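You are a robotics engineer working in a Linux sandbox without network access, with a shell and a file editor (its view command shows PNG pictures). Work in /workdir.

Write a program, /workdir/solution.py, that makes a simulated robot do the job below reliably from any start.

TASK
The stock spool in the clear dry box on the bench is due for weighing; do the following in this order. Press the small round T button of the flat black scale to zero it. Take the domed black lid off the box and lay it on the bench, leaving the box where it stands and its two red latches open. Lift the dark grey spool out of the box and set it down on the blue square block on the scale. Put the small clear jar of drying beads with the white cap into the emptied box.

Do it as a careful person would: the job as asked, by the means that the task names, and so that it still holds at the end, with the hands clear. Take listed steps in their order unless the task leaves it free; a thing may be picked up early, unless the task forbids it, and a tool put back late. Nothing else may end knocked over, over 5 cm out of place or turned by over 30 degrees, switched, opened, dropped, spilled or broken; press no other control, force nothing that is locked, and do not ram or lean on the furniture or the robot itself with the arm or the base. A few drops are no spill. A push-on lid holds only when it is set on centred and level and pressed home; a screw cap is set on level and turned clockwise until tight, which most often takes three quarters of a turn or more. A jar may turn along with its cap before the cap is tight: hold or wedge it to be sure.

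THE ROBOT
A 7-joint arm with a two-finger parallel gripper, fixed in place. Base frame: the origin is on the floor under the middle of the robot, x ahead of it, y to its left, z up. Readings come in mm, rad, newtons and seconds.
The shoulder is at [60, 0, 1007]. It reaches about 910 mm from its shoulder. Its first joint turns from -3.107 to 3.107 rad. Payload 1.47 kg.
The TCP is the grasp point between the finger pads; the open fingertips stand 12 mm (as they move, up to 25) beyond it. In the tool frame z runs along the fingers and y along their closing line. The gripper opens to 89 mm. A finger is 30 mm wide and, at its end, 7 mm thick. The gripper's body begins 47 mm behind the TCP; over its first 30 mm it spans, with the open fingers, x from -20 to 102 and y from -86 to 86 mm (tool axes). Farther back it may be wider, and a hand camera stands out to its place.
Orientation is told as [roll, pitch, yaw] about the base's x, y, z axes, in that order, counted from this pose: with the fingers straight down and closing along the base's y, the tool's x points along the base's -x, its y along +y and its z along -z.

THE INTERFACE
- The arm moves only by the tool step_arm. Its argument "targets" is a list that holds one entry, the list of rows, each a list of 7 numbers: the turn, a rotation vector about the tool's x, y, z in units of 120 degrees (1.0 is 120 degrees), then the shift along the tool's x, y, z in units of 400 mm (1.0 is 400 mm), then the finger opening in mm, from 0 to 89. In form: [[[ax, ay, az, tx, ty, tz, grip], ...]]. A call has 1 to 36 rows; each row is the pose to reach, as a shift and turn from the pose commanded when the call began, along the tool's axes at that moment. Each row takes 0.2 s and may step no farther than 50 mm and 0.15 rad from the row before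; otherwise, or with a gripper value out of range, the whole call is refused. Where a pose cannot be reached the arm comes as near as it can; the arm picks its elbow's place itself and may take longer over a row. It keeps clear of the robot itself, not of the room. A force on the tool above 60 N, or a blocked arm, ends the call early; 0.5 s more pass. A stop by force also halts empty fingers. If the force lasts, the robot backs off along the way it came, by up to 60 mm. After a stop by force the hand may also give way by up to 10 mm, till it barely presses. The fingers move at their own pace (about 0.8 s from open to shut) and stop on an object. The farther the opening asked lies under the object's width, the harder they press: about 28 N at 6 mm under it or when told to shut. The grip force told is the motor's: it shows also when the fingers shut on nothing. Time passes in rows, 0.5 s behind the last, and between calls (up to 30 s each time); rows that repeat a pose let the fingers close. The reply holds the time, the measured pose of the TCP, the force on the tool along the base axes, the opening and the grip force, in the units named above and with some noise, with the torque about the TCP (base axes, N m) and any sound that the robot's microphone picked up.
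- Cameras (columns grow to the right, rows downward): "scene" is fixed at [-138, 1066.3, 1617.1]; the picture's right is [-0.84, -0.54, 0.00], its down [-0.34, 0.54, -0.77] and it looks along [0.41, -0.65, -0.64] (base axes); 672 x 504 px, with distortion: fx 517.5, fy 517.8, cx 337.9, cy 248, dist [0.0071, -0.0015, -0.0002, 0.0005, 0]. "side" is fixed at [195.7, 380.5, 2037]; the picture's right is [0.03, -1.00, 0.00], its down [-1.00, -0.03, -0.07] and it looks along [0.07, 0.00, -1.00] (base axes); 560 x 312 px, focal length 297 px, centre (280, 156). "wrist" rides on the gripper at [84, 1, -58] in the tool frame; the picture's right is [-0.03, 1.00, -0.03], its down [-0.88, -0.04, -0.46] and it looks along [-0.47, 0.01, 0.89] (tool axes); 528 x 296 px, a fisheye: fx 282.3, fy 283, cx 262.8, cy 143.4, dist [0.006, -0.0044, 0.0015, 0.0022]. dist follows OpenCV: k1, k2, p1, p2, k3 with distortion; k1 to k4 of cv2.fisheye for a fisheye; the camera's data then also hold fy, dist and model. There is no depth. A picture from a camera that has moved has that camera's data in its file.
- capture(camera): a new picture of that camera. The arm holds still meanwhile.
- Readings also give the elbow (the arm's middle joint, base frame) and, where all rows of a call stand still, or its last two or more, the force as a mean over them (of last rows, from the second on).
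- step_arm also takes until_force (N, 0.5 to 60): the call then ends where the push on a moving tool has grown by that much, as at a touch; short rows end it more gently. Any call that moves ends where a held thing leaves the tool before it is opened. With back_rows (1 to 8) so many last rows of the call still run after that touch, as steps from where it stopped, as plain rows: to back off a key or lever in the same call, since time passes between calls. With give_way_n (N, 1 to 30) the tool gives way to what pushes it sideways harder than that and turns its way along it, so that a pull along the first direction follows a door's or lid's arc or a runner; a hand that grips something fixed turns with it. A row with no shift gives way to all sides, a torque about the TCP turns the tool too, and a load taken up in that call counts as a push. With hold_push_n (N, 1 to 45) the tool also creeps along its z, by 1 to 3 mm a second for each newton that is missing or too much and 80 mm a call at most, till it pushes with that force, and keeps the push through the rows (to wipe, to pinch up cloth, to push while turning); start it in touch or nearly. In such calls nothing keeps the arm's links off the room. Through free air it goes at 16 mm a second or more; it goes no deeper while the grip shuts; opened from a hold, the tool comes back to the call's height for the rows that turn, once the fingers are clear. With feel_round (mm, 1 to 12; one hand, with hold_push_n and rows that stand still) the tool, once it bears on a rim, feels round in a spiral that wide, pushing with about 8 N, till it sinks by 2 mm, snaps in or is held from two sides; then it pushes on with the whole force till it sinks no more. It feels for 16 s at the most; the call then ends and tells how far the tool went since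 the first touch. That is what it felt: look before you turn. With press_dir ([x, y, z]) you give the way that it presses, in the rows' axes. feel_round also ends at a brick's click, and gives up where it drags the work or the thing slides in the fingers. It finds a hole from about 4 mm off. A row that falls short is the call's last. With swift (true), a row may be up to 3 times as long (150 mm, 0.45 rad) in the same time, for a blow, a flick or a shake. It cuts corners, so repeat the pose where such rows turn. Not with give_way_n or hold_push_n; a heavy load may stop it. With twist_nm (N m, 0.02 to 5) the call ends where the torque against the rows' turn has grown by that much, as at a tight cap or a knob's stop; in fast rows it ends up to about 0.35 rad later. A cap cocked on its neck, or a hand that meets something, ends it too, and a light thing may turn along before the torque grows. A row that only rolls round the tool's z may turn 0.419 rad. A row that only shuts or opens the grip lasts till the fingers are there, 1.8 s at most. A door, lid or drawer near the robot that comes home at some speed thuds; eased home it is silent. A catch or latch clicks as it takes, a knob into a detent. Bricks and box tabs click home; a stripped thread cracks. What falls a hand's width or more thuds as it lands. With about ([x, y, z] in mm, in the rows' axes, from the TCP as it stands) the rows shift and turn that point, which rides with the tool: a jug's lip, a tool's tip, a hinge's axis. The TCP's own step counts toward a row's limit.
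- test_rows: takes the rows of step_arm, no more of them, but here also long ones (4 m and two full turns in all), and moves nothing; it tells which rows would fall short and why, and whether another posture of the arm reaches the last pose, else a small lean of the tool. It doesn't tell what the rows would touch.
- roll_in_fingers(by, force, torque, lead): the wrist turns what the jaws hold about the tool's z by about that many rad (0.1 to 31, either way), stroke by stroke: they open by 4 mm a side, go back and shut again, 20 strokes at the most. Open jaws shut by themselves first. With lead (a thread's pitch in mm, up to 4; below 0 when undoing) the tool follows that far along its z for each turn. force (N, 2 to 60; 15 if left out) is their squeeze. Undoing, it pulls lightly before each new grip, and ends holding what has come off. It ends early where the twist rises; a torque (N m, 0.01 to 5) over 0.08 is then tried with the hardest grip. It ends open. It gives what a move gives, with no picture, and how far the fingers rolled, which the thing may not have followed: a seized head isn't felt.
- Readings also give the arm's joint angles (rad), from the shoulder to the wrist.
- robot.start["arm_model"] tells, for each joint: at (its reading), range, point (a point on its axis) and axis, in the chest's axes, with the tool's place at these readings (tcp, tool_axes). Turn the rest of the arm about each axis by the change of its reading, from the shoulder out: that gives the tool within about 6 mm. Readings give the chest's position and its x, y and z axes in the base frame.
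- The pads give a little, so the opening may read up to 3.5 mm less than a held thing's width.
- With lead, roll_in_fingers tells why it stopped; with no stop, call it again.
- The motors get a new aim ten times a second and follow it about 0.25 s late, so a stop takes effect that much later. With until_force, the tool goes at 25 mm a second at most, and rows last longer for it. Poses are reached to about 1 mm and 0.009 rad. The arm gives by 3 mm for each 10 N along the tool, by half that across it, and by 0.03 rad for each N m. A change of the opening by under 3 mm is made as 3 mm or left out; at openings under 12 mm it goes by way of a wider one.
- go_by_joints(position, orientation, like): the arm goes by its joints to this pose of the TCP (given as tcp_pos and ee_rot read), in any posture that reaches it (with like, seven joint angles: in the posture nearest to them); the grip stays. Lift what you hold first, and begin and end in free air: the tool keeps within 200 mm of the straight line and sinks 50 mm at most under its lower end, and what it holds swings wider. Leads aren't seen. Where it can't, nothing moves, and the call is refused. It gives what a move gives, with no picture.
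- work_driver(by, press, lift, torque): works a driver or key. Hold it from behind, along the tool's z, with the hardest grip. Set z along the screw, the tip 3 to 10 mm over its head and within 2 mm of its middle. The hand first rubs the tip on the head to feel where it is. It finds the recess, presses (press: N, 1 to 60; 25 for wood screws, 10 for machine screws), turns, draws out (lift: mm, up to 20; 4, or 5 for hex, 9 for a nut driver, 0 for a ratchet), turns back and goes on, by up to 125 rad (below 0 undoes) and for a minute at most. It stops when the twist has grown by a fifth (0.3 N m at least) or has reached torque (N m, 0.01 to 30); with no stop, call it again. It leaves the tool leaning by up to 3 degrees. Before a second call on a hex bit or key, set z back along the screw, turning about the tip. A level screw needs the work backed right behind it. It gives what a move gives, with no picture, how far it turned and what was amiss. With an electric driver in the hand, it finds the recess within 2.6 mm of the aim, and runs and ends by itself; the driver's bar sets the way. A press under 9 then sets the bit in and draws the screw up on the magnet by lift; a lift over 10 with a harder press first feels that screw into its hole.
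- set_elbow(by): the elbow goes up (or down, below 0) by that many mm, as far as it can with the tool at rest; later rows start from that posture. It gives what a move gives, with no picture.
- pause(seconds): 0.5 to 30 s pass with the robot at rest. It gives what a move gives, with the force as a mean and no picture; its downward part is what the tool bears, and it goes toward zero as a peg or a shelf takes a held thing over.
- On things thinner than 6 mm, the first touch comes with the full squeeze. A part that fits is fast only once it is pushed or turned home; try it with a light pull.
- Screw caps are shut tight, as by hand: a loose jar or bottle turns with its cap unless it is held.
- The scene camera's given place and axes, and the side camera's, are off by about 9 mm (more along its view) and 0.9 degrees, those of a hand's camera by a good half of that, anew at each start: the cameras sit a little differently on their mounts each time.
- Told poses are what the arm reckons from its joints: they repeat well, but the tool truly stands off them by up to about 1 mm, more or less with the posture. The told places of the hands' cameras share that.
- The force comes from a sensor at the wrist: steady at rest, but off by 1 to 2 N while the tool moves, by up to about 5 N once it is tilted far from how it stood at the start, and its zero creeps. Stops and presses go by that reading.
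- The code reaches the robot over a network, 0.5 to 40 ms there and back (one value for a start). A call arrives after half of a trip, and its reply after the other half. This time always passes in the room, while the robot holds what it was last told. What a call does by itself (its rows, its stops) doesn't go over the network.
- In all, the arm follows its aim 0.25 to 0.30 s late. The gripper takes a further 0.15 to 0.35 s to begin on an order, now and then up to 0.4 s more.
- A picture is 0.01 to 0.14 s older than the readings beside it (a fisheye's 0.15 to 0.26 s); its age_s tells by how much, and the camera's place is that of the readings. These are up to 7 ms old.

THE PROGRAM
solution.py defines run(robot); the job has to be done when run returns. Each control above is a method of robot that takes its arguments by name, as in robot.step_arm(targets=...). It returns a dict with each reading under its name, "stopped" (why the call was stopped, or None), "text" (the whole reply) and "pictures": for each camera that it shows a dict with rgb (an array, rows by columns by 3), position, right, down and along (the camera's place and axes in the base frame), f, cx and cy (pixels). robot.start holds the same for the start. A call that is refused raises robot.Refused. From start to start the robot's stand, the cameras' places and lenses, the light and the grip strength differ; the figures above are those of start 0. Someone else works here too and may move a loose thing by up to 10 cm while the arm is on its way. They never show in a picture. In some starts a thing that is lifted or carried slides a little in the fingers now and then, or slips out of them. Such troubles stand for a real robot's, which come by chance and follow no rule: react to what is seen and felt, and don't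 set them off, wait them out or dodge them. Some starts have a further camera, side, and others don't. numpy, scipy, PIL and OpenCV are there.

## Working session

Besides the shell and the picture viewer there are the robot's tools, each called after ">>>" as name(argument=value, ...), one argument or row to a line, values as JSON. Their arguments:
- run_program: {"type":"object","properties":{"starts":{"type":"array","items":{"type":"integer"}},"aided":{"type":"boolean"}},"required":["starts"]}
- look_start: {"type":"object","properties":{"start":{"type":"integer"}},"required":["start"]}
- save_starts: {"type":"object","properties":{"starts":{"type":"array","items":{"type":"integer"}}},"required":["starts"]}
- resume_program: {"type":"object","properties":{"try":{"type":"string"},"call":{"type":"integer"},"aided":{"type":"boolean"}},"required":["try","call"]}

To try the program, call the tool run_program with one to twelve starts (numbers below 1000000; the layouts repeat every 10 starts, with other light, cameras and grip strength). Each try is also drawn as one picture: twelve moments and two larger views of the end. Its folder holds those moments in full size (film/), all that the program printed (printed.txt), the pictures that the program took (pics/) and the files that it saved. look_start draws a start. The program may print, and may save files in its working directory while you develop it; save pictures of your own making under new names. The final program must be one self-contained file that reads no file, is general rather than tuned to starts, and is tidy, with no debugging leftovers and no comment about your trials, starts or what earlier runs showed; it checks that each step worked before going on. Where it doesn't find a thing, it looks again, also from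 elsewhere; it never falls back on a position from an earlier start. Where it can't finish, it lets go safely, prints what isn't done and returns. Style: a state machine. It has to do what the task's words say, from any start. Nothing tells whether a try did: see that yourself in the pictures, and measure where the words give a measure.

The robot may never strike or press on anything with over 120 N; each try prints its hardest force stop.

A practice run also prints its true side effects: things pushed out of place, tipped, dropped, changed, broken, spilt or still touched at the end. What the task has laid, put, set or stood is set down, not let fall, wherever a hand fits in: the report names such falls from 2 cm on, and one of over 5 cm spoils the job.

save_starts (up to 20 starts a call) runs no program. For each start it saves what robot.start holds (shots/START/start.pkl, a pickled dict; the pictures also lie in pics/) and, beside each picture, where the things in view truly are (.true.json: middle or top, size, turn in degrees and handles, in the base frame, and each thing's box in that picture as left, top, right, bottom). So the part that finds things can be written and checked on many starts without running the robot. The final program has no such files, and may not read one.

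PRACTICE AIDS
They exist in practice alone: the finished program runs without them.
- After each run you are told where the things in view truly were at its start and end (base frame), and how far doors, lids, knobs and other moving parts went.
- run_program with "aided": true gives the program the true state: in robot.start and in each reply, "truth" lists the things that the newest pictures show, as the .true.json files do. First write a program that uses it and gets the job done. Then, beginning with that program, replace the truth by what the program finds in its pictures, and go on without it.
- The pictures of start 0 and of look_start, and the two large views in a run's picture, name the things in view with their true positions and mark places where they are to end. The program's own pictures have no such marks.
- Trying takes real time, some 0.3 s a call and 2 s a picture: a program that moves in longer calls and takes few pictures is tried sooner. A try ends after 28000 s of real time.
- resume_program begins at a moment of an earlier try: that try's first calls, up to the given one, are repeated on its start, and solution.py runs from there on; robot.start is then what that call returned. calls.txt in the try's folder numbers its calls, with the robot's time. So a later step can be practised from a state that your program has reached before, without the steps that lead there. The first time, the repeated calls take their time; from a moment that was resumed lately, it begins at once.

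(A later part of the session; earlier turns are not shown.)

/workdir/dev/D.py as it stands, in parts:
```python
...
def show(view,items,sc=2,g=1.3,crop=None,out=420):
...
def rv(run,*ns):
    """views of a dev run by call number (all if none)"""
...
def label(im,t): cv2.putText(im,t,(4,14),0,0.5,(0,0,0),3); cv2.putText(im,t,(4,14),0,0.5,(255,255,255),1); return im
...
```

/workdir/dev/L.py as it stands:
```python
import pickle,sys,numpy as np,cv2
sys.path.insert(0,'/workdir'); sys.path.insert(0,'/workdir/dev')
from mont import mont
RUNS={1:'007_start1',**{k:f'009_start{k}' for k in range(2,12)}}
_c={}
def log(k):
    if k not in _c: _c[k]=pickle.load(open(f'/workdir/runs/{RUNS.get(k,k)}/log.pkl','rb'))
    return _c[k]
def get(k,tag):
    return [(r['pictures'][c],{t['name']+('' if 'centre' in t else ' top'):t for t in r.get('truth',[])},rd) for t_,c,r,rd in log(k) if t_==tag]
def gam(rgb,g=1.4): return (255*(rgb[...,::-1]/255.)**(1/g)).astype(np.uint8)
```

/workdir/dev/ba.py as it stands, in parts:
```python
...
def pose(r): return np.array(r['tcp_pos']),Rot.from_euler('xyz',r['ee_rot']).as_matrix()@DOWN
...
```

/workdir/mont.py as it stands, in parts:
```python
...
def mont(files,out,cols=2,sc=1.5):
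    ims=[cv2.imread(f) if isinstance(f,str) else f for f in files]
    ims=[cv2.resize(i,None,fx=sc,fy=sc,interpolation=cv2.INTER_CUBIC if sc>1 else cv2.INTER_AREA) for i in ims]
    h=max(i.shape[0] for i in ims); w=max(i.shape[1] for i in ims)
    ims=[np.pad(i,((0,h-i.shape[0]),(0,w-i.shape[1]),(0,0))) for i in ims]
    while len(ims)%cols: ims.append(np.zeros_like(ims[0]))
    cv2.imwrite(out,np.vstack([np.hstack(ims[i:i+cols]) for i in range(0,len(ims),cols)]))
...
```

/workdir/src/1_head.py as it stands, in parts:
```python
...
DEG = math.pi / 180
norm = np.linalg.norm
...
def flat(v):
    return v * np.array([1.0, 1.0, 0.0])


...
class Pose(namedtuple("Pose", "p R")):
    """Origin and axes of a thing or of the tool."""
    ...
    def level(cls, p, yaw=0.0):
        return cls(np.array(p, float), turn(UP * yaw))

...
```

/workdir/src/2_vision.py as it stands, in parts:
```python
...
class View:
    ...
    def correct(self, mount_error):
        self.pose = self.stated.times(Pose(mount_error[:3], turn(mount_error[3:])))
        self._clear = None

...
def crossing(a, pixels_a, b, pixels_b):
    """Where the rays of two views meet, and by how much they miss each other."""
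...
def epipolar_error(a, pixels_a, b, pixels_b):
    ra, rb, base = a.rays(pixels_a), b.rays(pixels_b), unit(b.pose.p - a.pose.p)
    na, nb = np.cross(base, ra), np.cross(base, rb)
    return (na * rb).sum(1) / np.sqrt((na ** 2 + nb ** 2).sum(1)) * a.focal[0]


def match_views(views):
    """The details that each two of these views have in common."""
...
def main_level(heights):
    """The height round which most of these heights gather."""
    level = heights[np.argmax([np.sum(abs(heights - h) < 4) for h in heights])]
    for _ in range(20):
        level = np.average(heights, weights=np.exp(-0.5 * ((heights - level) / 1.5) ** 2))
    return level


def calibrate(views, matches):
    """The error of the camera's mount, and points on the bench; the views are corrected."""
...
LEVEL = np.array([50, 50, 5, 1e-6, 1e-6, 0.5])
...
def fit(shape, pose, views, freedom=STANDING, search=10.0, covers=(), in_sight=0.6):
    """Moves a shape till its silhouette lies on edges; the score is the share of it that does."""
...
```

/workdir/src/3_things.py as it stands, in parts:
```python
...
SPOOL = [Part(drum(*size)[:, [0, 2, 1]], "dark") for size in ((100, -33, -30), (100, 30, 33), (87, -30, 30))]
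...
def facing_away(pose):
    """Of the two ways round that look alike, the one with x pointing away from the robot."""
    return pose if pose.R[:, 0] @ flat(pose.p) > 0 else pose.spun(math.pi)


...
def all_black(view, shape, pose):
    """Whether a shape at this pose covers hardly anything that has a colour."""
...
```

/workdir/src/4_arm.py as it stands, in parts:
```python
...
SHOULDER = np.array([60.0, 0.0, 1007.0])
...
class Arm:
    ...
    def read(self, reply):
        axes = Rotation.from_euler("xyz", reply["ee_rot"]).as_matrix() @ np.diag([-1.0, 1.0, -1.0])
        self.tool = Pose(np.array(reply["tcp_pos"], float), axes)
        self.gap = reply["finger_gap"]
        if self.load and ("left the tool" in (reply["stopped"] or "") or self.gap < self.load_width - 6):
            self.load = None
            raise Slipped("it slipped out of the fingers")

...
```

>>> run_program(
  starts=[0,1,2,3,4,5,6,7,8,9,10,11],
  aided=true,
)

```text
start 0: the program ran to its end; ended at 191 s after 121 calls; force stops 0; side effects: none; picture: runs/015_start0/film.png
truly, at the start (base frame, mm): kitchen scale tare button middle [568.0, 154.0, 872.0], slid to -0.0 (shut 0.0, open 2.0); rear dry box middle [242.0, 579.0, 940.0], turned -41.0 degrees; filament spool middle [242.0, 579.0, 961.0], turned 49.0 degrees; weighing riser top [599.0, 290.0, 901.0], turned -63.0 degrees; desiccant jar middle [21.0, 705.0, 917.0], turned -41.0 degrees; rear dry box lid middle [242.0, 579.0, 1056.0], turned -41.0 degrees; rear dry box right latch middle [302.0, 527.0, 1033.0], turned to 60.0 degrees (shut 0.0, open 60.0); rear dry box left latch middle [182.0, 631.0, 1033.0], turned to 60.0 degrees (shut 0.0, open 60.0); jar lid middle [21.0, 705.0, 977.0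], turned -41.0 degrees
truly, at the end (base frame, mm): kitchen scale tare button middle [568.0, 154.0, 872.0], slid to -0.0 (shut 0.0, open 2.0); rear dry box middle [242.0, 579.0, 940.0], turned -41.0 degrees; filament spool middle [603.0, 295.0, 1001.0], turned -131.0 degrees; weighing riser top [599.0, 290.0, 901.0], turned -63.0 degrees; desiccant jar middle [241.0, 576.0, 927.0], turned 5.0 degrees; rear dry box top [242.0, 579.0, 863.0], turned -41.0 degrees; rear dry box left latch middle [182.0, 631.0, 1033.0], turned to 60.0 degrees (shut 0.0, open 60.0); rear dry box right latch middle [302.0, 527.0, 1033.0], turned to 60.0 degrees (shut 0.0, open 60.0); jar lid middle [239.0, 574.0, 987.0], turned 5.0 degrees; rear dry box lid middle [412.0, 418.0, 882.0], turned -41.0 degrees; sanding block middle [406.0, 721.0, 868.0], turned -22.0 degrees; nail brush middle [306.0, 824.0, 870.0], turned -105.0 degrees; printed clip middle [491.0, 616.0, 861.0], turned 153.0 degrees; sponge middle [164.0, 856.0, 869.0]
truly, parts that move: kitchen scale tare button slides from 0 (shut) to 2 (open) mm: -0 at the start, -0 to 1.1 on the way, -0 at the end; rear dry box right latch turns from 0 (shut) to 60 (open) degrees: 60 at the start, 60 to 60 on the way, 60 at the end; rear dry box left latch turns from 0 (shut) to 60 (open) degrees: 60 at the start, 60 to 60 on the way, 60 at the end; tool drawer slides from 0 (shut) to 380 (open) mm: 36.1 at the start, 36.1 to 36.1 on the way, 36.1 at the end; dryer heat dial turns from -50 (shut) to 50 (open) degrees: -50 at the start, -50 to -50 on the way, -50 at the end; dryer start key slides from 0 (shut) to 2 (open) mm: -0 at the start, -0 to -0 on the way, -0 at the end
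smooth

start 1: the program ran to its end; ended at 190 s after 123 calls; force stops 0; side effects: none; picture: runs/015_start1/film.png
truly, at the start (base frame, mm): kitchen scale tare button middle [545.0, 60.0, 867.0], slid to -0.0 (shut 0.0, open 2.0); rear dry box middle [304.0, 538.0, 935.0], turned -52.0 degrees; filament spool middle [304.0, 538.0, 956.0], turned 39.0 degrees; weighing riser top [604.0, 148.0, 896.0], turned -42.0 degrees; desiccant jar middle [110.0, 703.0, 912.0], turned -52.0 degrees; rear dry box right latch middle [353.0, 475.0, 1028.0], turned to 60.0 degrees (shut 0.0, open 60.0); rear dry box lid middle [304.0, 538.0, 1051.0], turned -52.0 degrees
truly, at the end (base frame, mm): kitchen scale tare button middle [545.0, 60.0, 867.0], slid to -0.0 (shut 0.0, open 2.0); rear dry box middle [304.0, 538.0, 935.0], turned -52.0 degrees; filament spool middle [606.0, 150.0, 996.0], turned -142.0 degrees; weighing riser top [604.0, 148.0, 896.0], turned -42.0 degrees; desiccant jar middle [305.0, 537.0, 923.0], turned -9.0 degrees; rear dry box left latch middle [255.0, 600.0, 1028.0], turned to 60.0 degrees (shut 0.0, open 60.0); rear dry box right latch middle [353.0, 475.0, 1028.0], turned to 60.0 degrees (shut 0.0, open 60.0); jar lid middle [305.0, 536.0, 983.0], turned -9.0 degrees; rear dry box lid middle [440.0, 351.0, 877.0], turned -55.0 degrees; printed clip middle [509.0, 526.0, 856.0], turned 111.0 degrees; sanding block middle [520.0, 639.0, 863.0], turned -14.0 degrees; nail brush middle [441.0, 767.0, 865.0], turned -75.0 degrees; sponge middle [313.0, 817.0, 864.0]
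truly, parts that move: kitchen scale tare button slides from 0 (shut) to 2 (open) mm: -0 at the start, -0 to 1.8 on the way, -0 at the end; rear dry box right latch turns from 0 (shut) to 60 (open) degrees: 60 at the start, 60 to 60 on the way, 60 at the end; rear dry box left latch turns from 0 (shut) to 60 (open) degrees: 60 at the start, 60 to 60 on the way, 60 at the end; tool drawer slides from 0 (shut) to 380 (open) mm: 27.5 at the start, 27.5 to 27.5 on the way, 27.5 at the end; spares drawer slides from 0 (shut) to 380 (open) mm: 0 at the start, 0 to 0 on the way, 0 at the end; dryer heat dial turns from -50 (shut) to 50 (open) degrees: -50 at the start, -50 to -50 on the way, -50 at the end; dryer start key slides from 0 (shut) to 2 (open) mm: -0 at the start, -0 to -0 on the way, -0 at the end
smooth

start 2: the program ran to its end; ended at 126 s after 108 calls; force stops 0; side effects: none; picture: runs/015_start2/film.png
truly, at the start (base frame, mm): kitchen scale tare button middle [589.0, 100.0, 874.0], slid to -0.0 (shut 0.0, open 2.0); rear dry box middle [319.0, 562.0, 942.0], turned -48.0 degrees; filament spool middle [319.0, 562.0, 962.0], turned 42.0 degrees; weighing riser top [643.0, 222.0, 902.0], turned 15.0 degrees; desiccant jar middle [115.0, 716.0, 919.0], turned -48.0 degrees; rear dry box right latch middle [372.0, 503.0, 1035.0], turned to 60.0 degrees (shut 0.0, open 60.0)
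truly, at the end (base frame, mm): kitchen scale tare button middle [589.0, 100.0, 874.0], slid to -0.0 (shut 0.0, open 2.0); rear dry box middle [319.0, 562.0, 942.0], turned -48.0 degrees; filament spool middle [319.0, 562.0, 962.0], turned 42.0 degrees; weighing riser top [643.0, 222.0, 902.0], turned 15.0 degrees; desiccant jar middle [115.0, 716.0, 919.0], turned -48.0 degrees; rear dry box lid middle [319.0, 562.0, 1058.0], turned -48.0 degrees; rear dry box right latch middle [372.0, 503.0, 1035.0], turned to 60.0 degrees (shut 0.0, open 60.0); rear dry box left latch middle [266.0, 622.0, 1035.0], turned to 60.0 degrees (shut 0.0, open 60.0); sanding block middle [494.0, 685.0, 870.0], turned 2.0 degrees; printed clip middle [521.0, 606.0, 863.0], turned 163.0 degrees; nail brush middle [359.0, 770.0, 872.0], turned -43.0 degrees; jar lid middle [115.0, 716.0, 979.0], turned -48.0 degrees; marker pen middle [584.0, 751.0, 864.0], turned -10.0 degrees; dryer heat dial middle [638.0, 793.0, 917.0], turned to -50.0 degrees (shut -50.0, open 50.0); sponge middle [277.0, 846.0, 871.0]; job card middle [635.0, 465.0, 865.0], turned -43.0 degrees
truly, parts that move: kitchen scale tare button slides from 0 (shut) to 2 (open) mm: -0 at the start, -0 to 0.6 on the way, -0 at the end; rear dry box right latch turns from 0 (shut) to 60 (open) degrees: 60 at the start, 60 to 60 on the way, 60 at the end; rear dry box left latch turns from 0 (shut) to 60 (open) degrees: 60 at the start, 60 to 60 on the way, 60 at the end; tool drawer slides from 0 (shut) to 380 (open) mm: 0 at the start, 0 to 0 on the way, 0 at the end; spares drawer slides from 0 (shut) to 380 (open) mm: 0 at the start, 0 to 0 on the way, 0 at the end; dryer heat dial turns from -50 (shut) to 50 (open) degrees: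 -50 at the start, -50 to -50 on the way, -50 at the end
TROUBLE grip_lid Trouble('a pose was out of reach') | TROUBLE grip_lid Trouble('a pose was out of reach') | TROUBLE grip_lid Trouble('a pose was out of reach') | TROUBLE grip_lid Trouble('a pose was out of reach') | TROUBLE grip_lid Trouble('a pose was out of reach') | TROUBLE grip_lid Trouble('a pose was out of reach') | TROUBLE withdraw Trouble('a pose was out of reach') | CRASH Traceback (most recent call last):
  File "solution.py", line 1182, in run
    try: _run(_Rob(robot))

start 3: the program ran to its end; ended at 269 s after 191 calls; force stops 0; side effects: none; picture: runs/015_start3/film.png
truly, at the start (base frame, mm): kitchen scale tare button middle [598.0, 102.0, 866.0], slid to -0.0 (shut 0.0, open 2.0); rear dry box middle [304.0, 549.0, 934.0], turned -45.0 degrees; filament spool middle [304.0, 549.0, 954.0], turned 45.0 degrees; weighing riser top [642.0, 230.0, 894.0], turned 98.0 degrees; desiccant jar middle [92.0, 691.0, 911.0], turned -45.0 degrees
truly, at the end (base frame, mm): kitchen scale tare button middle [598.0, 102.0, 866.0], slid to -0.0 (shut 0.0, open 2.0); rear dry box middle [304.0, 549.0, 934.0], turned -45.0 degrees; filament spool middle [648.0, 235.0, 995.0], turned -135.0 degrees; weighing riser top [643.0, 230.0, 894.0], turned 98.0 degrees; desiccant jar middle [92.0, 691.0, 911.0], turned -45.0 degrees; rear dry box top [304.0, 549.0, 857.0], turned -45.0 degrees; rear dry box left latch middle [248.0, 605.0, 1026.0], turned to 60.0 degrees (shut 0.0, open 60.0); rear dry box right latch middle [359.0, 492.0, 1026.0], turned to 60.0 degrees (shut 0.0, open 60.0); jar lid middle [92.0, 691.0, 971.0], turned -45.0 degrees; rear dry box lid middle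 [462.0, 376.0, 875.0], turned -46.0 degrees; printed clip middle [512.0, 547.0, 855.0], turned -18.0 degrees; sanding block middle [513.0, 653.0, 862.0], turned -29.0 degrees; sponge middle [247.0, 824.0, 863.0]; nail brush middle [420.0, 794.0, 864.0], turned -114.0 degrees
truly, parts that move: kitchen scale tare button slides from 0 (shut) to 2 (open) mm: -0 at the start, -0 to 1.2 on the way, -0 at the end; rear dry box right latch turns from 0 (shut) to 60 (open) degrees: 60 at the start, 60 to 60 on the way, 60 at the end; rear dry box left latch turns from 0 (shut) to 60 (open) degrees: 60 at the start, 60 to 60 on the way, 60 at the end; tool drawer slides from 0 (shut) to 380 (open) mm: 0 at the start, 0 to 0 on the way, 0 at the end; spares drawer slides from 0 (shut) to 380 (open) mm: 65.1 at the start, 65.1 to 65.1 on the way, 65.1 at the end; dryer heat dial turns from -50 (shut) to 50 (open) degrees: -50 at the start, -50 to -50 on the way, -50 at the end; dryer start key slides from 0 (shut) to 2 (open) mm: -0 at the start, -0 to -0 on the way, -0 at the end
Not done: setting the spool on the block, putting the jar into the box (the spool was not found).
TROUBLE grip_lid Trouble('a pose was out of reach') | TROUBLE grip_lid Trouble('a pose was out of reach') | TROUBLE grip_lid Trouble('a pose was out of reach') | TROUBLE grip_lid Trouble('a pose was out of reach') | TROUBLE lay_lid Trouble('a pose was out of reach') | TROUBLE lay_lid Trouble('a pose was out of reach') | TROUBLE lay_lid Trouble('a pose was out of reach') | TROUBLE lay_lid Trouble('a pose was out of reach') | TROUBLE find_spool Trouble('the spool was not found') | TROUBLE find_spool Trouble('the spool was not found') | TROUBLE find_spool Trouble('the spool was not found') | TROUBLE find_spool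 Trouble('the spool was not found') | TROUBLE find_spool Trouble('the spool was not found')

start 4: the program ran to its end; ended at 207 s after 141 calls; force stops 0; side effects: none; picture: runs/015_start4/film.png
truly, at the start (base frame, mm): kitchen scale tare button middle [581.0, 161.0, 860.0], slid to -0.0 (shut 0.0, open 2.0); rear dry box middle [302.0, 619.0, 928.0], turned -47.0 degrees; filament spool middle [302.0, 619.0, 949.0], turned 43.0 degrees; weighing riser top [628.0, 286.0, 889.0], turned 112.0 degrees; desiccant jar middle [96.0, 768.0, 905.0], turned -47.0 degrees; rear dry box right latch middle [356.0, 560.0, 1021.0], turned to 60.0 degrees (shut 0.0, open 60.0); rear dry box lid middle [302.0, 619.0, 1044.0], turned -47.0 degrees; rear dry box left latch middle [248.0, 677.0, 1021.0], turned to 60.0 degrees (shut 0.0, open 60.0)
truly, at the end (base frame, mm): kitchen scale tare button middle [581.0, 161.0, 860.0], slid to -0.0 (shut 0.0, open 2.0); rear dry box middle [302.0, 619.0, 928.0], turned -47.0 degrees; filament spool middle [633.0, 288.0, 989.0], turned -138.0 degrees; weighing riser top [628.0, 286.0, 889.0], turned 112.0 degrees; desiccant jar middle [96.0, 768.0, 905.0], turned -47.0 degrees; rear dry box top [302.0, 619.0, 851.0], turned -47.0 degrees; rear dry box left latch middle [248.0, 677.0, 1021.0], turned to 60.0 degrees (shut 0.0, open 60.0); rear dry box right latch middle [356.0, 561.0, 1021.0], turned to 60.0 degrees (shut 0.0, open 60.0); jar lid middle [96.0, 768.0, 965.0], turned -47.0 degrees; rear dry box lid middle [441.0, 432.0, 870.0], turned -49.0 degrees; printed clip middle [487.0, 588.0, 849.0], turned -171.0 degrees; nail brush middle [381.0, 827.0, 858.0], turned -139.0 degrees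; sanding block middle [498.0, 744.0, 856.0], turned -34.0 degrees
truly, parts that move: kitchen scale tare button slides from 0 (shut) to 2 (open) mm: -0 at the start, -0 to 1 on the way, -0 at the end; rear dry box right latch turns from 0 (shut) to 60 (open) degrees: 60 at the start, 60 to 60 on the way, 60 at the end; rear dry box left latch turns from 0 (shut) to 60 (open) degrees: 60 at the start, 60 to 60 on the way, 60 at the end; tool drawer slides from 0 (shut) to 380 (open) mm: 67 at the start, 67 to 67 on the way, 67 at the end; dryer heat dial turns from -50 (shut) to 50 (open) degrees: -50 at the start, -50 to -50 on the way, -50 at the end
Not done: setting the spool on the block, putting the jar into the box (the spool was not found).
TROUBLE find_spool Trouble('the spool was not found') | TROUBLE find_spool Trouble('the spool was not found') | TROUBLE find_spool Trouble('the spool was not found') | TROUBLE find_spool Trouble('the spool was not found') | TROUBLE find_spool Trouble('the spool was not found')

start 5: the program ran to its end; ended at 206 s after 135 calls; force stops 0; side effects: none; picture: runs/015_start5/film.png
truly, at the start (base frame, mm): kitchen scale tare button middle [629.0, 50.0, 864.0], slid to -0.0 (shut 0.0, open 2.0); rear dry box middle [366.0, 516.0, 932.0], turned -49.0 degrees; filament spool middle [366.0, 516.0, 953.0], turned 41.0 degrees; weighing riser top [679.0, 180.0, 893.0], turned -48.0 degrees; desiccant jar middle [164.0, 672.0, 909.0], turned -49.0 degrees; rear dry box top [366.0, 516.0, 855.0], turned -49.0 degrees; rear dry box lid middle [366.0, 516.0, 1048.0], turned -49.0 degrees; rear dry box right latch middle [418.0, 456.0, 1025.0], turned to 60.0 degrees (shut 0.0, open 60.0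); rear dry box left latch middle [314.0, 576.0, 1025.0], turned to 60.0 degrees (shut 0.0, open 60.0)
truly, at the end (base frame, mm): kitchen scale tare button middle [629.0, 50.0, 864.0], slid to -0.0 (shut 0.0, open 2.0); rear dry box middle [367.0, 517.0, 932.0], turned -49.0 degrees; filament spool middle [674.0, 175.0, 993.0], turned 40.0 degrees; weighing riser top [678.0, 181.0, 893.0], turned -48.0 degrees; desiccant jar middle [364.0, 512.0, 916.0], turned 1.0 degrees; rear dry box left latch middle [316.0, 577.0, 1025.0], turned to 60.0 degrees (shut 0.0, open 60.0); rear dry box right latch middle [419.0, 457.0, 1025.0], turned to 60.0 degrees (shut 0.0, open 60.0); jar lid middle [359.0, 507.0, 976.0], turned 1.0 degrees; rear dry box lid middle [512.0, 335.0, 874.0], turned -50.0 degrees; sanding block middle [530.0, 632.0, 860.0], turned 13.0 degrees; printed clip middle [601.0, 549.0, 853.0], turned -172.0 degrees; nail brush middle [434.0, 778.0, 862.0], turned -85.0 degrees; sponge middle [324.0, 794.0, 862.0]
truly, parts that move: kitchen scale tare button slides from 0 (shut) to 2 (open) mm: -0 at the start, -0 to 0.4 on the way, -0 at the end; rear dry box right latch turns from 0 (shut) to 60 (open) degrees: 60 at the start, 60 to 60 on the way, 60 at the end; rear dry box left latch turns from 0 (shut) to 60 (open) degrees: 60 at the start, 60 to 60 on the way, 60 at the end; tool drawer slides from 0 (shut) to 380 (open) mm: 0 at the start, 0 to 0 on the way, 0 at the end; spares drawer slides from 0 (shut) to 380 (open) mm: 0 at the start, 0 to 0 on the way, 0 at the end; dryer heat dial turns from -50 (shut) to 50 (open) degrees: -50 at the start, -50 to -50 on the way, -50 at the end
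TROUBLE find_spool Trouble('the spool was not found')

start 6: the program ran to its end; ended at 89 s after 67 calls; force stops 0; side effects: drybox3 lid is still touched; picture: runs/015_start6/film.png
truly, at the start (base frame, mm): kitchen scale tare button middle [640.0, 185.0, 874.0], slid to -0.0 (shut 0.0, open 2.0); rear dry box middle [318.0, 613.0, 942.0], turned -42.0 degrees; filament spool middle [318.0, 613.0, 963.0], turned 49.0 degrees; weighing riser top [683.0, 307.0, 903.0], turned 90.0 degrees; desiccant jar middle [98.0, 742.0, 919.0], turned -42.0 degrees; rear dry box right latch middle [377.0, 560.0, 1035.0], turned to 60.0 degrees (shut 0.0, open 60.0); rear dry box lid middle [318.0, 613.0, 1058.0], turned -42.0 degrees; rear dry box left latch middle [259.0, 666.0, 1035.0], turned to 60.0 degrees (shut 0.0, open 60.0)
truly, at the end (base frame, mm): rear dry box middle [318.0, 613.0, 942.0], turned -42.0 degrees; filament spool middle [318.0, 613.0, 963.0], turned -132.0 degrees; weighing riser top [683.0, 307.0, 903.0], turned 90.0 degrees; desiccant jar middle [98.0, 742.0, 919.0], turned -42.0 degrees; rear dry box lid middle [469.0, 462.0, 1127.0], turned -42.0 degrees; rear dry box right latch middle [378.0, 561.0, 1035.0], turned to 60.0 degrees (shut 0.0, open 60.0); job card middle [644.0, 554.0, 865.0], turned -37.0 degrees; pad of job cards middle [644.0, 558.0, 860.0], turned -39.0 degrees; printed clip middle [515.0, 665.0, 863.0], turned -17.0 degrees; rear dry box left latch middle [259.0, 666.0, 1035.0], turned to 60.0 degrees (shut 0.0, open 60.0); weighing riser middle [683.0, 307.0, 888.0], turned 94.0 degrees; rubber stamp middle [658.0, 725.0, 894.0], turned -71.0 degrees; marker pen middle [591.0, 745.0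, 864.0], turned -77.0 degrees; sanding block middle [466.0, 749.0, 870.0], turned 20.0 degrees; kitchen scale middle [656.0, 286.0, 864.0], turned -42.0 degrees; dryer start key middle [756.0, 798.0, 961.0], slid to -0.0 (shut 0.0, open 2.0)
truly, parts that move: kitchen scale tare button slides from 0 (shut) to 2 (open) mm: -0 at the start, -0 to 1.1 on the way, -0 at the end; rear dry box right latch turns from 0 (shut) to 60 (open) degrees: 60 at the start, 60 to 60 on the way, 60 at the end; rear dry box left latch turns from 0 (shut) to 60 (open) degrees: 60 at the start, 60 to 60 on the way, 60 at the end; tool drawer slides from 0 (shut) to 380 (open) mm: 0 at the start, 0 to 0 on the way, 0 at the end; spares drawer slides from 0 (shut) to 380 (open) mm: 0 at the start, 0 to 0 on the way, 0 at the end; dryer heat dial turns from -50 (shut) to 50 (open) degrees: -50 at the start, -50 to -50 on the way, -50 at the end; dryer start key slides from 0 (shut) to 2 (open) mm: -0 at the start, -0 to -0 on the way, -0 at the end
Not done: laying the lid on the bench, setting the spool on the block, putting the jar into the box (a pose was out of reach).
TROUBLE lay_lid Trouble('a pose was out of reach') | TROUBLE lay_lid Trouble('a pose was out of reach') | TROUBLE lay_lid Trouble('a pose was out of reach') | TROUBLE lay_lid Trouble('a pose was out of reach') | TROUBLE lay_lid Trouble('a pose was out of reach') | TROUBLE lay_lid Trouble('a pose was out of reach')

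start 7: the program ran to its end; ended at 190 s after 121 calls; force stops 0; side effects: none; picture: runs/015_start7/film.png
truly, at the start (base frame, mm): kitchen scale tare button middle [635.0, 170.0, 875.0], slid to -0.0 (shut 0.0, open 2.0); rear dry box middle [305.0, 592.0, 943.0], turned -41.0 degrees; filament spool middle [305.0, 592.0, 963.0], turned 50.0 degrees; weighing riser top [652.0, 300.0, 903.0], turned -144.0 degrees; desiccant jar middle [83.0, 717.0, 920.0], turned -41.0 degrees; rear dry box top [305.0, 592.0, 866.0], turned -41.0 degrees; rear dry box lid middle [305.0, 592.0, 1059.0], turned -41.0 degrees; rear dry box left latch middle [245.0, 644.0, 1036.0], turned to 60.0 degrees (shut 0.0, open 60.0); rear dry box right latch middle [365.0, 540.0, 1036.0], turned to 60.0 degrees (shut 0.0, open 60.0); jar lid middle [83.0, 717.0, 980.0], turned -41.0 degrees
truly, at the end (base frame, mm): kitchen scale tare button middle [635.0, 170.0, 875.0], slid to -0.0 (shut 0.0, open 2.0); rear dry box middle [306.0, 592.0, 943.0], turned -41.0 degrees; filament spool middle [658.0, 303.0, 1004.0], turned -130.0 degrees; weighing riser top [652.0, 301.0, 903.0], turned -144.0 degrees; desiccant jar middle [311.0, 596.0, 927.0], turned 11.0 degrees; rear dry box right latch middle [366.0, 540.0, 1036.0], turned to 60.0 degrees (shut 0.0, open 60.0); rear dry box left latch middle [246.0, 644.0, 1036.0], turned to 60.0 degrees (shut 0.0, open 60.0); jar lid middle [315.0, 601.0, 986.0], turned 11.0 degrees; rear dry box lid middle [478.0, 431.0, 884.0], turned -40.0 degrees; nail brush middle [345.0, 789.0, 873.0], turned -128.0 degrees; sanding block middle [480.0, 703.0, 871.0], turned 55.0 degrees; printed clip middle [545.0, 615.0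, 864.0], turned 126.0 degrees
truly, parts that move: kitchen scale tare button slides from 0 (shut) to 2 (open) mm: -0 at the start, -0 to 1.5 on the way, -0 at the end; rear dry box left latch turns from 0 (shut) to 60 (open) degrees: 60 at the start, 60 to 60 on the way, 60 at the end; rear dry box right latch turns from 0 (shut) to 60 (open) degrees: 60 at the start, 60 to 60 on the way, 60 at the end; tool drawer slides from 0 (shut) to 380 (open) mm: 0 at the start, 0 to 0 on the way, 0 at the end; spares drawer slides from 0 (shut) to 380 (open) mm: 0 at the start, 0 to 0 on the way, 0 at the end; dryer heat dial turns from -50 (shut) to 50 (open) degrees: -50 at the start, -50 to -50 on the way, -50 at the end
smooth

start 8: the program ran to its end; ended at 218 s after 144 calls; force stops 0; side effects: none; picture: runs/015_start8/film.png
truly, at the start (base frame, mm): kitchen scale tare button middle [546.0, 225.0, 879.0], slid to -0.0 (shut 0.0, open 2.0); rear dry box middle [208.0, 640.0, 946.0], turned -39.0 degrees; filament spool middle [208.0, 640.0, 967.0], turned 51.0 degrees; weighing riser top [563.0, 347.0, 907.0], turned -94.0 degrees; desiccant jar middle [-17.0, 761.0, 923.0], turned -39.0 degrees; rear dry box top [208.0, 640.0, 869.0], turned -39.0 degrees
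truly, at the end (base frame, mm): kitchen scale tare button middle [546.0, 225.0, 879.0], slid to -0.0 (shut 0.0, open 2.0); rear dry box middle [209.0, 640.0, 946.0], turned -39.0 degrees; filament spool middle [569.0, 351.0, 1007.0], turned -130.0 degrees; weighing riser top [563.0, 347.0, 907.0], turned -94.0 degrees; desiccant jar middle [206.0, 633.0, 930.0], turned 5.0 degrees; rear dry box right latch middle [270.0, 589.0, 1039.0], turned to 60.0 degrees (shut 0.0, open 60.0); rear dry box left latch middle [147.0, 690.0, 1039.0], turned to 60.0 degrees (shut 0.0, open 60.0); jar lid middle [203.0, 628.0, 990.0], turned 6.0 degrees; rear dry box lid middle [380.0, 486.0, 888.0], turned -42.0 degrees; printed clip middle [407.0, 697.0, 867.0], turned 169.0 degrees; sanding block middle [348.0, 803.0, 874.0], turned 25.0 degrees; nail brush middle [266.0, 913.0, 876.0], turned -125.0 degrees
truly, parts that move: kitchen scale tare button slides from 0 (shut) to 2 (open) mm: -0 at the start, -0 to 0.8 on the way, -0 at the end; rear dry box right latch turns from 0 (shut) to 60 (open) degrees: 60 at the start, 59.9 to 60 on the way, 60 at the end; rear dry box left latch turns from 0 (shut) to 60 (open) degrees: 60 at the start, 60 to 60 on the way, 60 at the end; tool drawer slides from 0 (shut) to 380 (open) mm: 43.9 at the start, 43.9 to 43.9 on the way, 43.9 at the end; spares drawer slides from 0 (shut) to 380 (open) mm: 0 at the start, 0 to 0 on the way, 0 at the end; dryer heat dial turns from -50 (shut) to 50 (open) degrees: -50 at the start, -50 to -50 on the way, -50 at the end
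TROUBLE grip_lid Trouble('a pose was out of reach')

start 9: the program ran to its end; ended at 331 s after 305 calls; force stops 0; side effects: drybox3 was pushed out of place; drybox3 latch a was changed; spool drybox3 was dragged, not carried; drybox3 was moved or tipped; drybox3 lid was dropped, not set down; picture: runs/015_start9/film.png
truly, at the start (base frame, mm): kitchen scale tare button middle [591.0, 130.0, 867.0], slid to -0.0 (shut 0.0, open 2.0); rear dry box middle [330.0, 598.0, 935.0], turned -49.0 degrees; filament spool middle [330.0, 598.0, 956.0], turned 41.0 degrees; weighing riser top [642.0, 254.0, 895.0], turned -91.0 degrees; desiccant jar middle [129.0, 755.0, 912.0], turned -49.0 degrees; rear dry box right latch middle [382.0, 538.0, 1028.0], turned to 60.0 degrees (shut 0.0, open 60.0); rear dry box lid middle [330.0, 598.0, 1051.0], turned -49.0 degrees; rear dry box left latch middle [278.0, 658.0, 1028.0], turned to 60.0 degrees (shut 0.0, open 60.0)
truly, at the end (base frame, mm): kitchen scale tare button middle [591.0, 130.0, 867.0], slid to -0.0 (shut 0.0, open 2.0); rear dry box middle [266.0, 667.0, 935.0], turned -42.0 degrees; filament spool middle [272.0, 662.0, 956.0], turned 48.0 degrees; weighing riser top [642.0, 254.0, 895.0], turned -91.0 degrees; desiccant jar middle [129.0, 755.0, 912.0], turned -49.0 degrees; rear dry box left latch middle [207.0, 720.0, 1028.0], turned to 60.0 degrees (shut 0.0, open 60.0); rear dry box right latch middle [317.0, 620.0, 1038.0], turned to 26.1 degrees (shut 0.0, open 60.0)
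truly, parts that move: kitchen scale tare button slides from 0 (shut) to 2 (open) mm: -0 at the start, -0 to 0.9 on the way, -0 at the end; rear dry box right latch turns from 0 (shut) to 60 (open) degrees: 60 at the start, 26 to 60 on the way, 26.1 at the end; rear dry box left latch turns from 0 (shut) to 60 (open) degrees: 60 at the start, 60 to 60 on the way, 60 at the end; tool drawer slides from 0 (shut) to 380 (open) mm: 41.1 at the start, 41.1 to 41.1 on the way, 41.1 at the end; spares drawer slides from 0 (shut) to 380 (open) mm: 0 at the start, 0 to 0 on the way, 0 at the end; dryer heat dial turns from -50 (shut) to 50 (open) degrees: -50 at the start, -50 to -50 on the way, -50 at the end; dryer start key slides from 0 (shut) to 2 (open) mm: -0 at the start, -0 to -0 on the way, -0 at the end
Not done: laying the lid on the bench, setting the spool on the block, putting the jar into the box (the box was not seen clearly).
TROUBLE lay_lid Slipped('it slipped out of the fingers') | TROUBLE grip_lid Trouble('the arm was stopped: stopped in row 4: the arm was blocked (hand on something outsid | TROUBLE grip_lid Trouble("the lid's port was not seen") | TROUBLE find_lid Trouble('the box was not seen clearly') | TROUBLE find_lid Trouble('the box was not seen clearly') | TROUBLE find_lid Trouble('the box was not seen clearly')

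start 10: the program ran to its end; ended at 214 s after 136 calls; force stops 0; side effects: none; picture: runs/015_start10/film.png
truly, at the start (base frame, mm): kitchen scale tare button middle [568.0, 154.0, 872.0], slid to -0.0 (shut 0.0, open 2.0); rear dry box middle [242.0, 579.0, 940.0], turned -41.0 degrees; filament spool middle [242.0, 579.0, 961.0], turned 49.0 degrees; weighing riser top [599.0, 290.0, 901.0], turned -63.0 degrees; desiccant jar middle [21.0, 705.0, 917.0], turned -41.0 degrees; rear dry box top [242.0, 579.0, 863.0], turned -41.0 degrees; rear dry box left latch middle [182.0, 631.0, 1033.0], turned to 60.0 degrees (shut 0.0, open 60.0); rear dry box lid middle [242.0, 579.0, 1056.0], turned -41.0 degrees; jar lid middle [21.0, 705.0, 977.0], turned -41.0 degrees; rear dry box right latch middle [302.0, 527.0, 1033.0], turned to 60.0 degrees (shut 0.0, open 60.0)
truly, at the end (base frame, mm): kitchen scale tare button middle [568.0, 154.0, 872.0], slid to -0.0 (shut 0.0, open 2.0); rear dry box middle [242.0, 578.0, 940.0], turned -41.0 degrees; filament spool middle [604.0, 295.0, 1001.0], turned -131.0 degrees; weighing riser top [598.0, 290.0, 901.0], turned -63.0 degrees; desiccant jar middle [246.0, 584.0, 924.0], turned 4.0 degrees; rear dry box left latch middle [183.0, 631.0, 1033.0], turned to 60.0 degrees (shut 0.0, open 60.0); rear dry box right latch middle [302.0, 526.0, 1033.0], turned to 60.0 degrees (shut 0.0, open 60.0); jar lid middle [249.0, 590.0, 984.0], turned 4.0 degrees; rear dry box lid middle [409.0, 422.0, 882.0], turned -44.0 degrees; sanding block middle [406.0, 721.0, 868.0], turned -22.0 degrees; nail brush middle [306.0, 824.0, 870.0], turned -105.0 degrees; printed clip middle [491.0, 616.0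, 861.0], turned 153.0 degrees; sponge middle [164.0, 856.0, 869.0]
truly, parts that move: kitchen scale tare button slides from 0 (shut) to 2 (open) mm: -0 at the start, -0 to -0 on the way, -0 at the end; rear dry box left latch turns from 0 (shut) to 60 (open) degrees: 60 at the start, 60 to 60 on the way, 60 at the end; rear dry box right latch turns from 0 (shut) to 60 (open) degrees: 60 at the start, 60 to 60 on the way, 60 at the end; tool drawer slides from 0 (shut) to 380 (open) mm: 36.1 at the start, 36.1 to 36.1 on the way, 36.1 at the end; spares drawer slides from 0 (shut) to 380 (open) mm: 0 at the start, 0 to 0 on the way, 0 at the end; dryer heat dial turns from -50 (shut) to 50 (open) degrees: -50 at the start, -50 to -50 on the way, -50 at the end
smooth

start 11: the program ran to its end; ended at 205 s after 139 calls; force stops 1, the hardest at 87 N; side effects: drybox3 was pushed out of place; drybox3 was moved or tipped; picture: runs/015_start11/film.png
truly, at the start (base frame, mm): kitchen scale tare button middle [545.0, 60.0, 867.0], slid to -0.0 (shut 0.0, open 2.0); rear dry box middle [304.0, 538.0, 935.0], turned -52.0 degrees; filament spool middle [304.0, 538.0, 956.0], turned 39.0 degrees; weighing riser top [604.0, 148.0, 896.0], turned -42.0 degrees; desiccant jar middle [110.0, 703.0, 912.0], turned -52.0 degrees; rear dry box left latch middle [255.0, 600.0, 1028.0], turned to 60.0 degrees (shut 0.0, open 60.0); rear dry box lid middle [304.0, 538.0, 1051.0], turned -52.0 degrees; jar lid middle [110.0, 703.0, 972.0], turned -52.0 degrees; rear dry box right latch middle [353.0, 475.0, 1028.0], turned to 60.0 degrees (shut 0.0, open 60.0)
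truly, at the end (base frame, mm): kitchen scale tare button middle [545.0, 60.0, 867.0], slid to -0.0 (shut 0.0, open 2.0); rear dry box middle [283.0, 595.0, 935.0], turned -52.0 degrees; filament spool middle [606.0, 151.0, 996.0], turned -142.0 degrees; weighing riser top [604.0, 148.0, 896.0], turned -42.0 degrees; desiccant jar middle [280.0, 594.0, 922.0], turned -9.0 degrees; rear dry box left latch middle [233.0, 658.0, 1028.0], turned to 60.0 degrees (shut 0.0, open 60.0); rear dry box right latch middle [332.0, 533.0, 1028.0], turned to 60.0 degrees (shut 0.0, open 60.0); jar lid middle [277.0, 593.0, 982.0], turned -8.0 degrees; rear dry box lid middle [406.0, 394.0, 877.0], turned -52.0 degrees; sponge middle [313.0, 817.0, 864.0]; nail brush middle [441.0, 767.0, 865.0], turned -75.0 degrees; printed clip middle [509.0, 526.0, 856.0], turned 111.0 degrees; sanding block middle [520.0, 639.0, 863.0], turned -14.0 degrees
truly, parts that move: kitchen scale tare button slides from 0 (shut) to 2 (open) mm: -0 at the start, -0 to 1 on the way, -0 at the end; rear dry box left latch turns from 0 (shut) to 60 (open) degrees: 60 at the start, 60 to 60 on the way, 60 at the end; rear dry box right latch turns from 0 (shut) to 60 (open) degrees: 60 at the start, 60 to 60 on the way, 60 at the end; tool drawer slides from 0 (shut) to 380 (open) mm: 27.5 at the start, 27.5 to 27.5 on the way, 27.5 at the end; spares drawer slides from 0 (shut) to 380 (open) mm: 0 at the start, 0 to 0 on the way, 0 at the end; dryer heat dial turns from -50 (shut) to 50 (open) degrees: -50 at the start, -50 to -50 on the way, -50 at the end; dryer start key slides from 0 (shut) to 2 (open) mm: -0 at the start, -0 to -0 on the way, -0 at the end
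TROUBLE survey Trouble('the arm was stopped: stopped in row 6: the force on the tool passed its limit at 87 N
```

```bash
cd /workdir; cat > tr.sh <<'E'
#!/bin/bash
# tr.sh run pattern before max
grep -v ' look$' runs/$1/trace.txt | grep -m${4:-1} -B${3:-3} -A${5:-0} -E "$2" | sed 's/the force on the tool changed b\?y\? *//; s/  */ /g' | cut -c1-260
E
chmod +x tr.sh; for s in 2 3 6 8; do echo == $s; ./tr.sh 015_start$s TROUBLE 3; done; echo; ./tr.sh 015_start3 'TROUBLE lay' 2; echo == 11; ./tr.sh 015_start11 TROUBLE 12; echo == 9; ./tr.sh 015_start9 'TROUBLE grip' 14; grep -c 'OUT OF' runs/015*/trace.txt | tr '\n' ' '
```

```text
== 2
 49 68.6 [ 418 534 1147] st 545 F [0.4, -0.5, -0.3] g 24.4 
 51 69.7 [ 395 591 1135] st 561 F [0.3, -0.2, -0.3] g 24.4 OUT OF REACH row 2 (row 2: joint 1 at its end (1 is at the shoulder); short by 15.0 mm and 0.0 rad)[3.065, -0.981, -1.58, 1.447, -0.361, 0.864, -0.78] 
 52 70.5 [ 395 592 1135] st 561 F [0.4, -0.4, -0.1] g 24.4 OUT OF REACH row 1 (row 1: joint 1 at its end (1 is at the shoulder); short by 7.0 mm and 0.0 rad)[3.065, -0.962, -1.597, 1.45, -0.332, 0.852, -0.794] 
TROUBLE grip_lid Trouble('a pose was out of reach')
== 3
 49 72.6 [ 398 530 1142] st 538 F [0.8, -0.9, -0.2] g 23.9 
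 51 73.9 [ 368 592 1129] st 553 F [0.2, -0.6, 0.0] g 23.9 OUT OF REACH row 2 (row 2: joint 1 at its end (1 is at the shoulder); short by 6.0 mm and 0.0 rad)[3.06, -0.948, -1.585, 1.501, -0.321, 0.855, -0.819] 
 52 74.7 [ 368 593 1129] st 552 F [0.8, -0.7, -0.4] g 23.9 OUT OF REACH row 1 (row 1: joint 1 at its end (1 is at the shoulder); short by 6.0 mm and 0.0 rad)[3.06, -0.948, -1.585, 1.503, -0.323, 0.852, -0.817] 
TROUBLE grip_lid Trouble('a pose was out of reach')
== 6
STATE lay_lid
 56 77.2 [ 382 662 1164] st 630 F [-1.1, -0.9, -3.3] g 12.7 [lid in hand [-37. -79. 10.] tilt 2]
 57 80.0 [ 524 523 1164] st 648 F [-1.3, -0.7, -3.2] g 12.7 OUT OF REACH row 11 (row 11: the arm is stretched; short by 16.0 mm and 0.0 rad)[0.354, 1.169, 1.759, 0.36, -0.675, 1.63, -1.07] [lid in hand [-37. -79. 10.] tilt 1]
TROUBLE lay_lid Trouble('a pose was out of reach')
== 8
STATE grip_lid
 48 66.2 [ 297 611 1158] st 528 F [0.4, -0.5, 0.9] g 24.0 OUT OF REACH row 9 (row 9: joint 1 at its end (1 is at the shoulder); short by 12.0 mm and 0.157 rad)[3.058, -0.723, -1.581, 1.637, -0.314, 0.705, -0.468] 
 49 67.2 [ 298 612 1158] st 530 F [-0.4, -0.3, 0.5] g 24.0 OUT OF REACH row 2 (row 2: joint 1 at its end (1 is at the shoulder); short by 6.0 mm and 0.07 rad)[3.065, -0.744, -1.58, 1.625, -0.314, 0.717, -0.494] 
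TROUBLE grip_lid Trouble('a pose was out of reach')

STATE lay_lid
 104 134.9 [ 368 596 1117] st 548 F [0.6, -0.9, -1.9] g 12.9 OUT OF REACH row 3 (row 3: joint 1 at its end (1 is at the shoulder); short by 10.0 mm and 0.0 rad)[3.061, -0.949, -1.611, 1.527, -0.29, 0.812, -0.85] [lid in hand [-39. -78. 6.] tilt 0]
TROUBLE lay_lid Trouble('a pose was out of reach')
== 11
 1 3.0 [ 0 436 1281] st 480 F [0.3, -0.1, 1.1] g 88.7 
 2 3.9 [ -2 436 1283] st 481 F [0.0, 0.0, 0.5] g 88.7 
 4 5.2 [ 149 430 1282] st 479 F [0.0, -0.1, 0.4] g 88.7 
 5 6.1 [ 148 432 1282] st 482 F [0.0, -0.1, 0.3] g 88.7 
 7 7.7 [ 291 374 1282] st 481 F [-0.3, 0.0, 0.1] g 88.7 
 8 8.6 [ 290 375 1282] st 480 F [0.1, -0.2, 0.4] g 88.7 
 10 9.9 [ 406 274 1282] st 480 F [-0.1, -0.6, 0.3] g 88.7 
 11 10.8 [ 404 274 1282] st 481 F [0.4, -0.2, 0.4] g 88.7 
 13 12.2 [ 478 139 1281] st 481 F [0.4, 0.3, 0.5] g 88.7 
 14 13.1 [ 478 139 1282] st 480 F [0.3, -0.4, 0.4] g 88.7 
 16 17.2 [ 437 333 1089] st 391 F [0.5, -0.4, 0.2] g 88.7 
 17 18.9 [ 369 441 1008] st 434 F [-1.0, -1.9, -3.4] g 88.7 row 6: the force on the tool passed its <lid moved [-22. 57. 0.] tilt 0.0> <spool moved [-21. 56. 0.] tilt 90.0> <box moved [-22. 57. 0.] tilt 0.0> <latch moved [-22. 58. 0.] tilt 0.0>
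TROUBLE survey Trouble('the arm was stopped: stopped in row 6: the force on the tool passed its limit at 87 N (the readings are from after the stop); the commanded pose is now the measured one')
== 9
 52 67.2 [ 399 638 1110] st 578 F [1.0, 0.8, 2.0] g 24.0 
 53 69.4 [ 398 639 1087] st 571 F [1.1, 0.5, 2.0] g 24.0 u3 
 54 71.1 [ 399 639 1087] st 571 F [1.5, 0.6, 2.0] g 12.8 
 55 73.2 [ 400 640 1099] st 575 F [1.2, 0.7, 0.2] g 12.8 pop [lid in hand [-39. -79. 11.] tilt 2]
STATE lay_lid
 56 75.1 [ 397 641 1156] st 598 F [1.0, 1.0, 0.3] g 12.8 [lid in hand [-38. -79. 14.] tilt 2]
 57 77.0 [ 490 524 1158] st 595 F [1.2, 0.4, 2.0] g 0.0 row 8: the held thing left the tool; th thud [lid in hand [-235. -115. 122.] tilt 170]
TROUBLE lay_lid Slipped('it slipped out of the fingers')
STATE find_lid
 58 79.7 [ 294 534 1177] st 534 F [0.0, 0.4, 0.0] g 88.8 <lid moved [ 20. -12. -20.] tilt 179.0>
 59 80.7 [ 295 534 1177] st 537 F [0.2, 0.3, 0.3] g 88.8 
STATE grip_lid
 61 83.5 [ 424 595 1133] st 585 F [1.3, 0.4, 1.8] g 24.0 
 62 85.3 [ 425 595 1049] st 548 F [0.4, -0.6, 4.9] g 24.0 row 4: the arm was blocked (hand on som 
TROUBLE grip_lid Trouble('the arm was stopped: stopped in row 4: the arm was blocked (hand on something outside); the commanded pose is now the measured one')
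runs/015_start0/trace.txt:0 runs/015_start1/trace.txt:0 runs/015_start10/trace.txt:0 runs/015_start11/trace.txt:0 runs/015_start2/trace.txt:13 runs/015_start3/trace.txt:15 runs/015_start4/trace.txt:0 runs/015_start5/trace.txt:0 runs/015_start6/trace.txt:6 runs/015_start7/trace.txt:0 runs/015_start8/trace.txt:4 runs/015_start9/trace.txt:0 
```

```bash
cd /workdir; cat > dev/drift.py <<'E'
import re,sys,glob,numpy as np
for d in sorted(glob.glob(f'/workdir/runs/{sys.argv[1]}*')):
    s=open(d+'/trace.txt').read(); o=d.split('/')[-1]
    for n in('lid','spool','jar'):
        m=re.findall(r'\['+n+r' in hand \[([^\]]*)\] tilt (\d+)',s)
        if m:
            P=np.array([[float(x) for x in a.split()] for a,_ in m]); o+=f' | {n} '+','.join(str(int(round(x))) for x in np.linalg.norm(P-P[0],axis=1)[1:12])
    print(o)
E
python3 dev/drift.py 015; python3 - <<'E'
import sys; sys.path.insert(0,'dev')
from D import *
for k in range(12):
    V=rv(f'015_start{k}','survey')[:5]
    for v in V: v.correct(np.zeros(6))
    M=match_views(V); e,b=calibrate(V,M); 
    for v in V: v.correct(np.zeros(6))
    P=np.concatenate([crossing(*m)[0][abs(epipolar_error(*m))<3] for m in M]); r=norm(flat(P-SHOULDER),axis=1)
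    print(k,np.round(e[:3]),np.round(e[3:]/DEG,1),len(b),b[0,2].round(),V[0].z.round(),'uncal',main_level(P[(r>350)&(P[:,2]>400),2]).round(),np.sum(abs(P[:,2]-V[0].z)<25),len(P))
ims=[label(gam(v.rgb,1.2).copy(),v.tag) for v in rv('015_start9',60)]
for k in (3,4,5):
    a,v=rv(f'015_start{k}','find_spool')[1:3]; t=v.T['filament spool']; z=v.z+148
    f=fit(SPOOL,facing_away(Pose.level(t['centre'],t['yaw']*DEG)),[v],LEVEL,16,in_sight=.85); print(f.score,f.pose.p-t['centre'],all_black(v,SPOOL,f.pose))
    if k<5: ims.append(show(v,[(SPOOL,f.pose)],1))
mont(ims,'v/m.png',3,1)
E
```

```text
015_start0 | lid 1,1,1,0 | spool 1,1,0,1,2 | jar 1,1,1,0,1,1,1,1
015_start1 | lid 1,3,4,5 | spool 9,8,11,15,14 | jar 2,1,2,1,2,2,2,1
015_start10 | lid 4,7,6,5 | spool 1,0,1,1,0 | jar 1,1,1,1,0,1,1,0
015_start11 | lid 0,1,1,1 | spool 0,1,1,1,1 | jar 1,1,1,0,0,1,1,2
015_start2
015_start3 | lid 0,1,1,0,0,1,1,1 | spool 1,1,1,1,1
015_start4 | lid 1,2,2,1 | spool 7,12,16,16,16
015_start5 | lid 1,1,0,1 | spool 1,1,1,0,1,1 | jar 1,1,1,1,1,1,0,2
015_start6 | lid 1,1,1,1,1,1,1,1,1,1,1
015_start7 | lid 1,0,1,1 | spool 1,1,1,1,1 | jar 0,0,0,1,1,0,0,2
015_start8 | lid 5,4,4,5 | spool 1,4,4,4,5 | jar 0,2,2,2,2,1,2,2
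015_start9 | lid 3,228
0 [11. -1. 35.] [ 0.5 -0.   0.3] 429 812.0 854.0 uncal 858.0 719 802
1 [  3.  -1. -42.] [-0.2 -0.1  0.1] 276 892.0 848.0 uncal 843.0 548 659
2 [-22.  -0. -25.] [-0.  -0.8 -2.4] 594 875.0 854.0 uncal 850.0 933 1010
3 [ 4. -3. -2.] [-0.3  0.1  0.2] 653 845.0 847.0 uncal 844.0 1137 1301
4 [1. 0. 1.] [-0.1  0.1  0.1] 138 829.0 842.0 uncal 827.0 318 451
5 [-4.  9.  3.] [ 0.1  0.2 -0.4] 394 848.0 845.0 uncal 841.0 710 803
6 [-2. -2. 67.] [-0.4 -0.1  0.9] 188 787.0 855.0 uncal 862.0 368 466
7 [-2.  3. -5.] [-0.7 -0.6 -0.2] 188 867.0 854.0 uncal 855.0 360 493
8 [-27. -25.  -9.] [-0.6 -0.2 -3.1] 759 837.0 860.0 uncal 851.0 1216 1356
9 [ 11.  -2. -15.] [0.3 0.7 1.7] 718 861.0 849.0 uncal 847.0 1103 1221
10 [  1.  -3. -47.] [-0.   0.4 -0.1] 424 885.0 853.0 uncal 832.0 590 840
11 [ 234. -221.  528.] [-0.6  2.5 18.6] 1 595.0 847.0 uncal 838.0 1048 1179
0.7150259067357513 [ 0.52477856  2.537414   -0.80237148] True
0.6781609195402298 [-0.08414031 -1.17870072  0.40952472] True
0.5 [-4.45399239 -3.60744265  9.03358154] True
```

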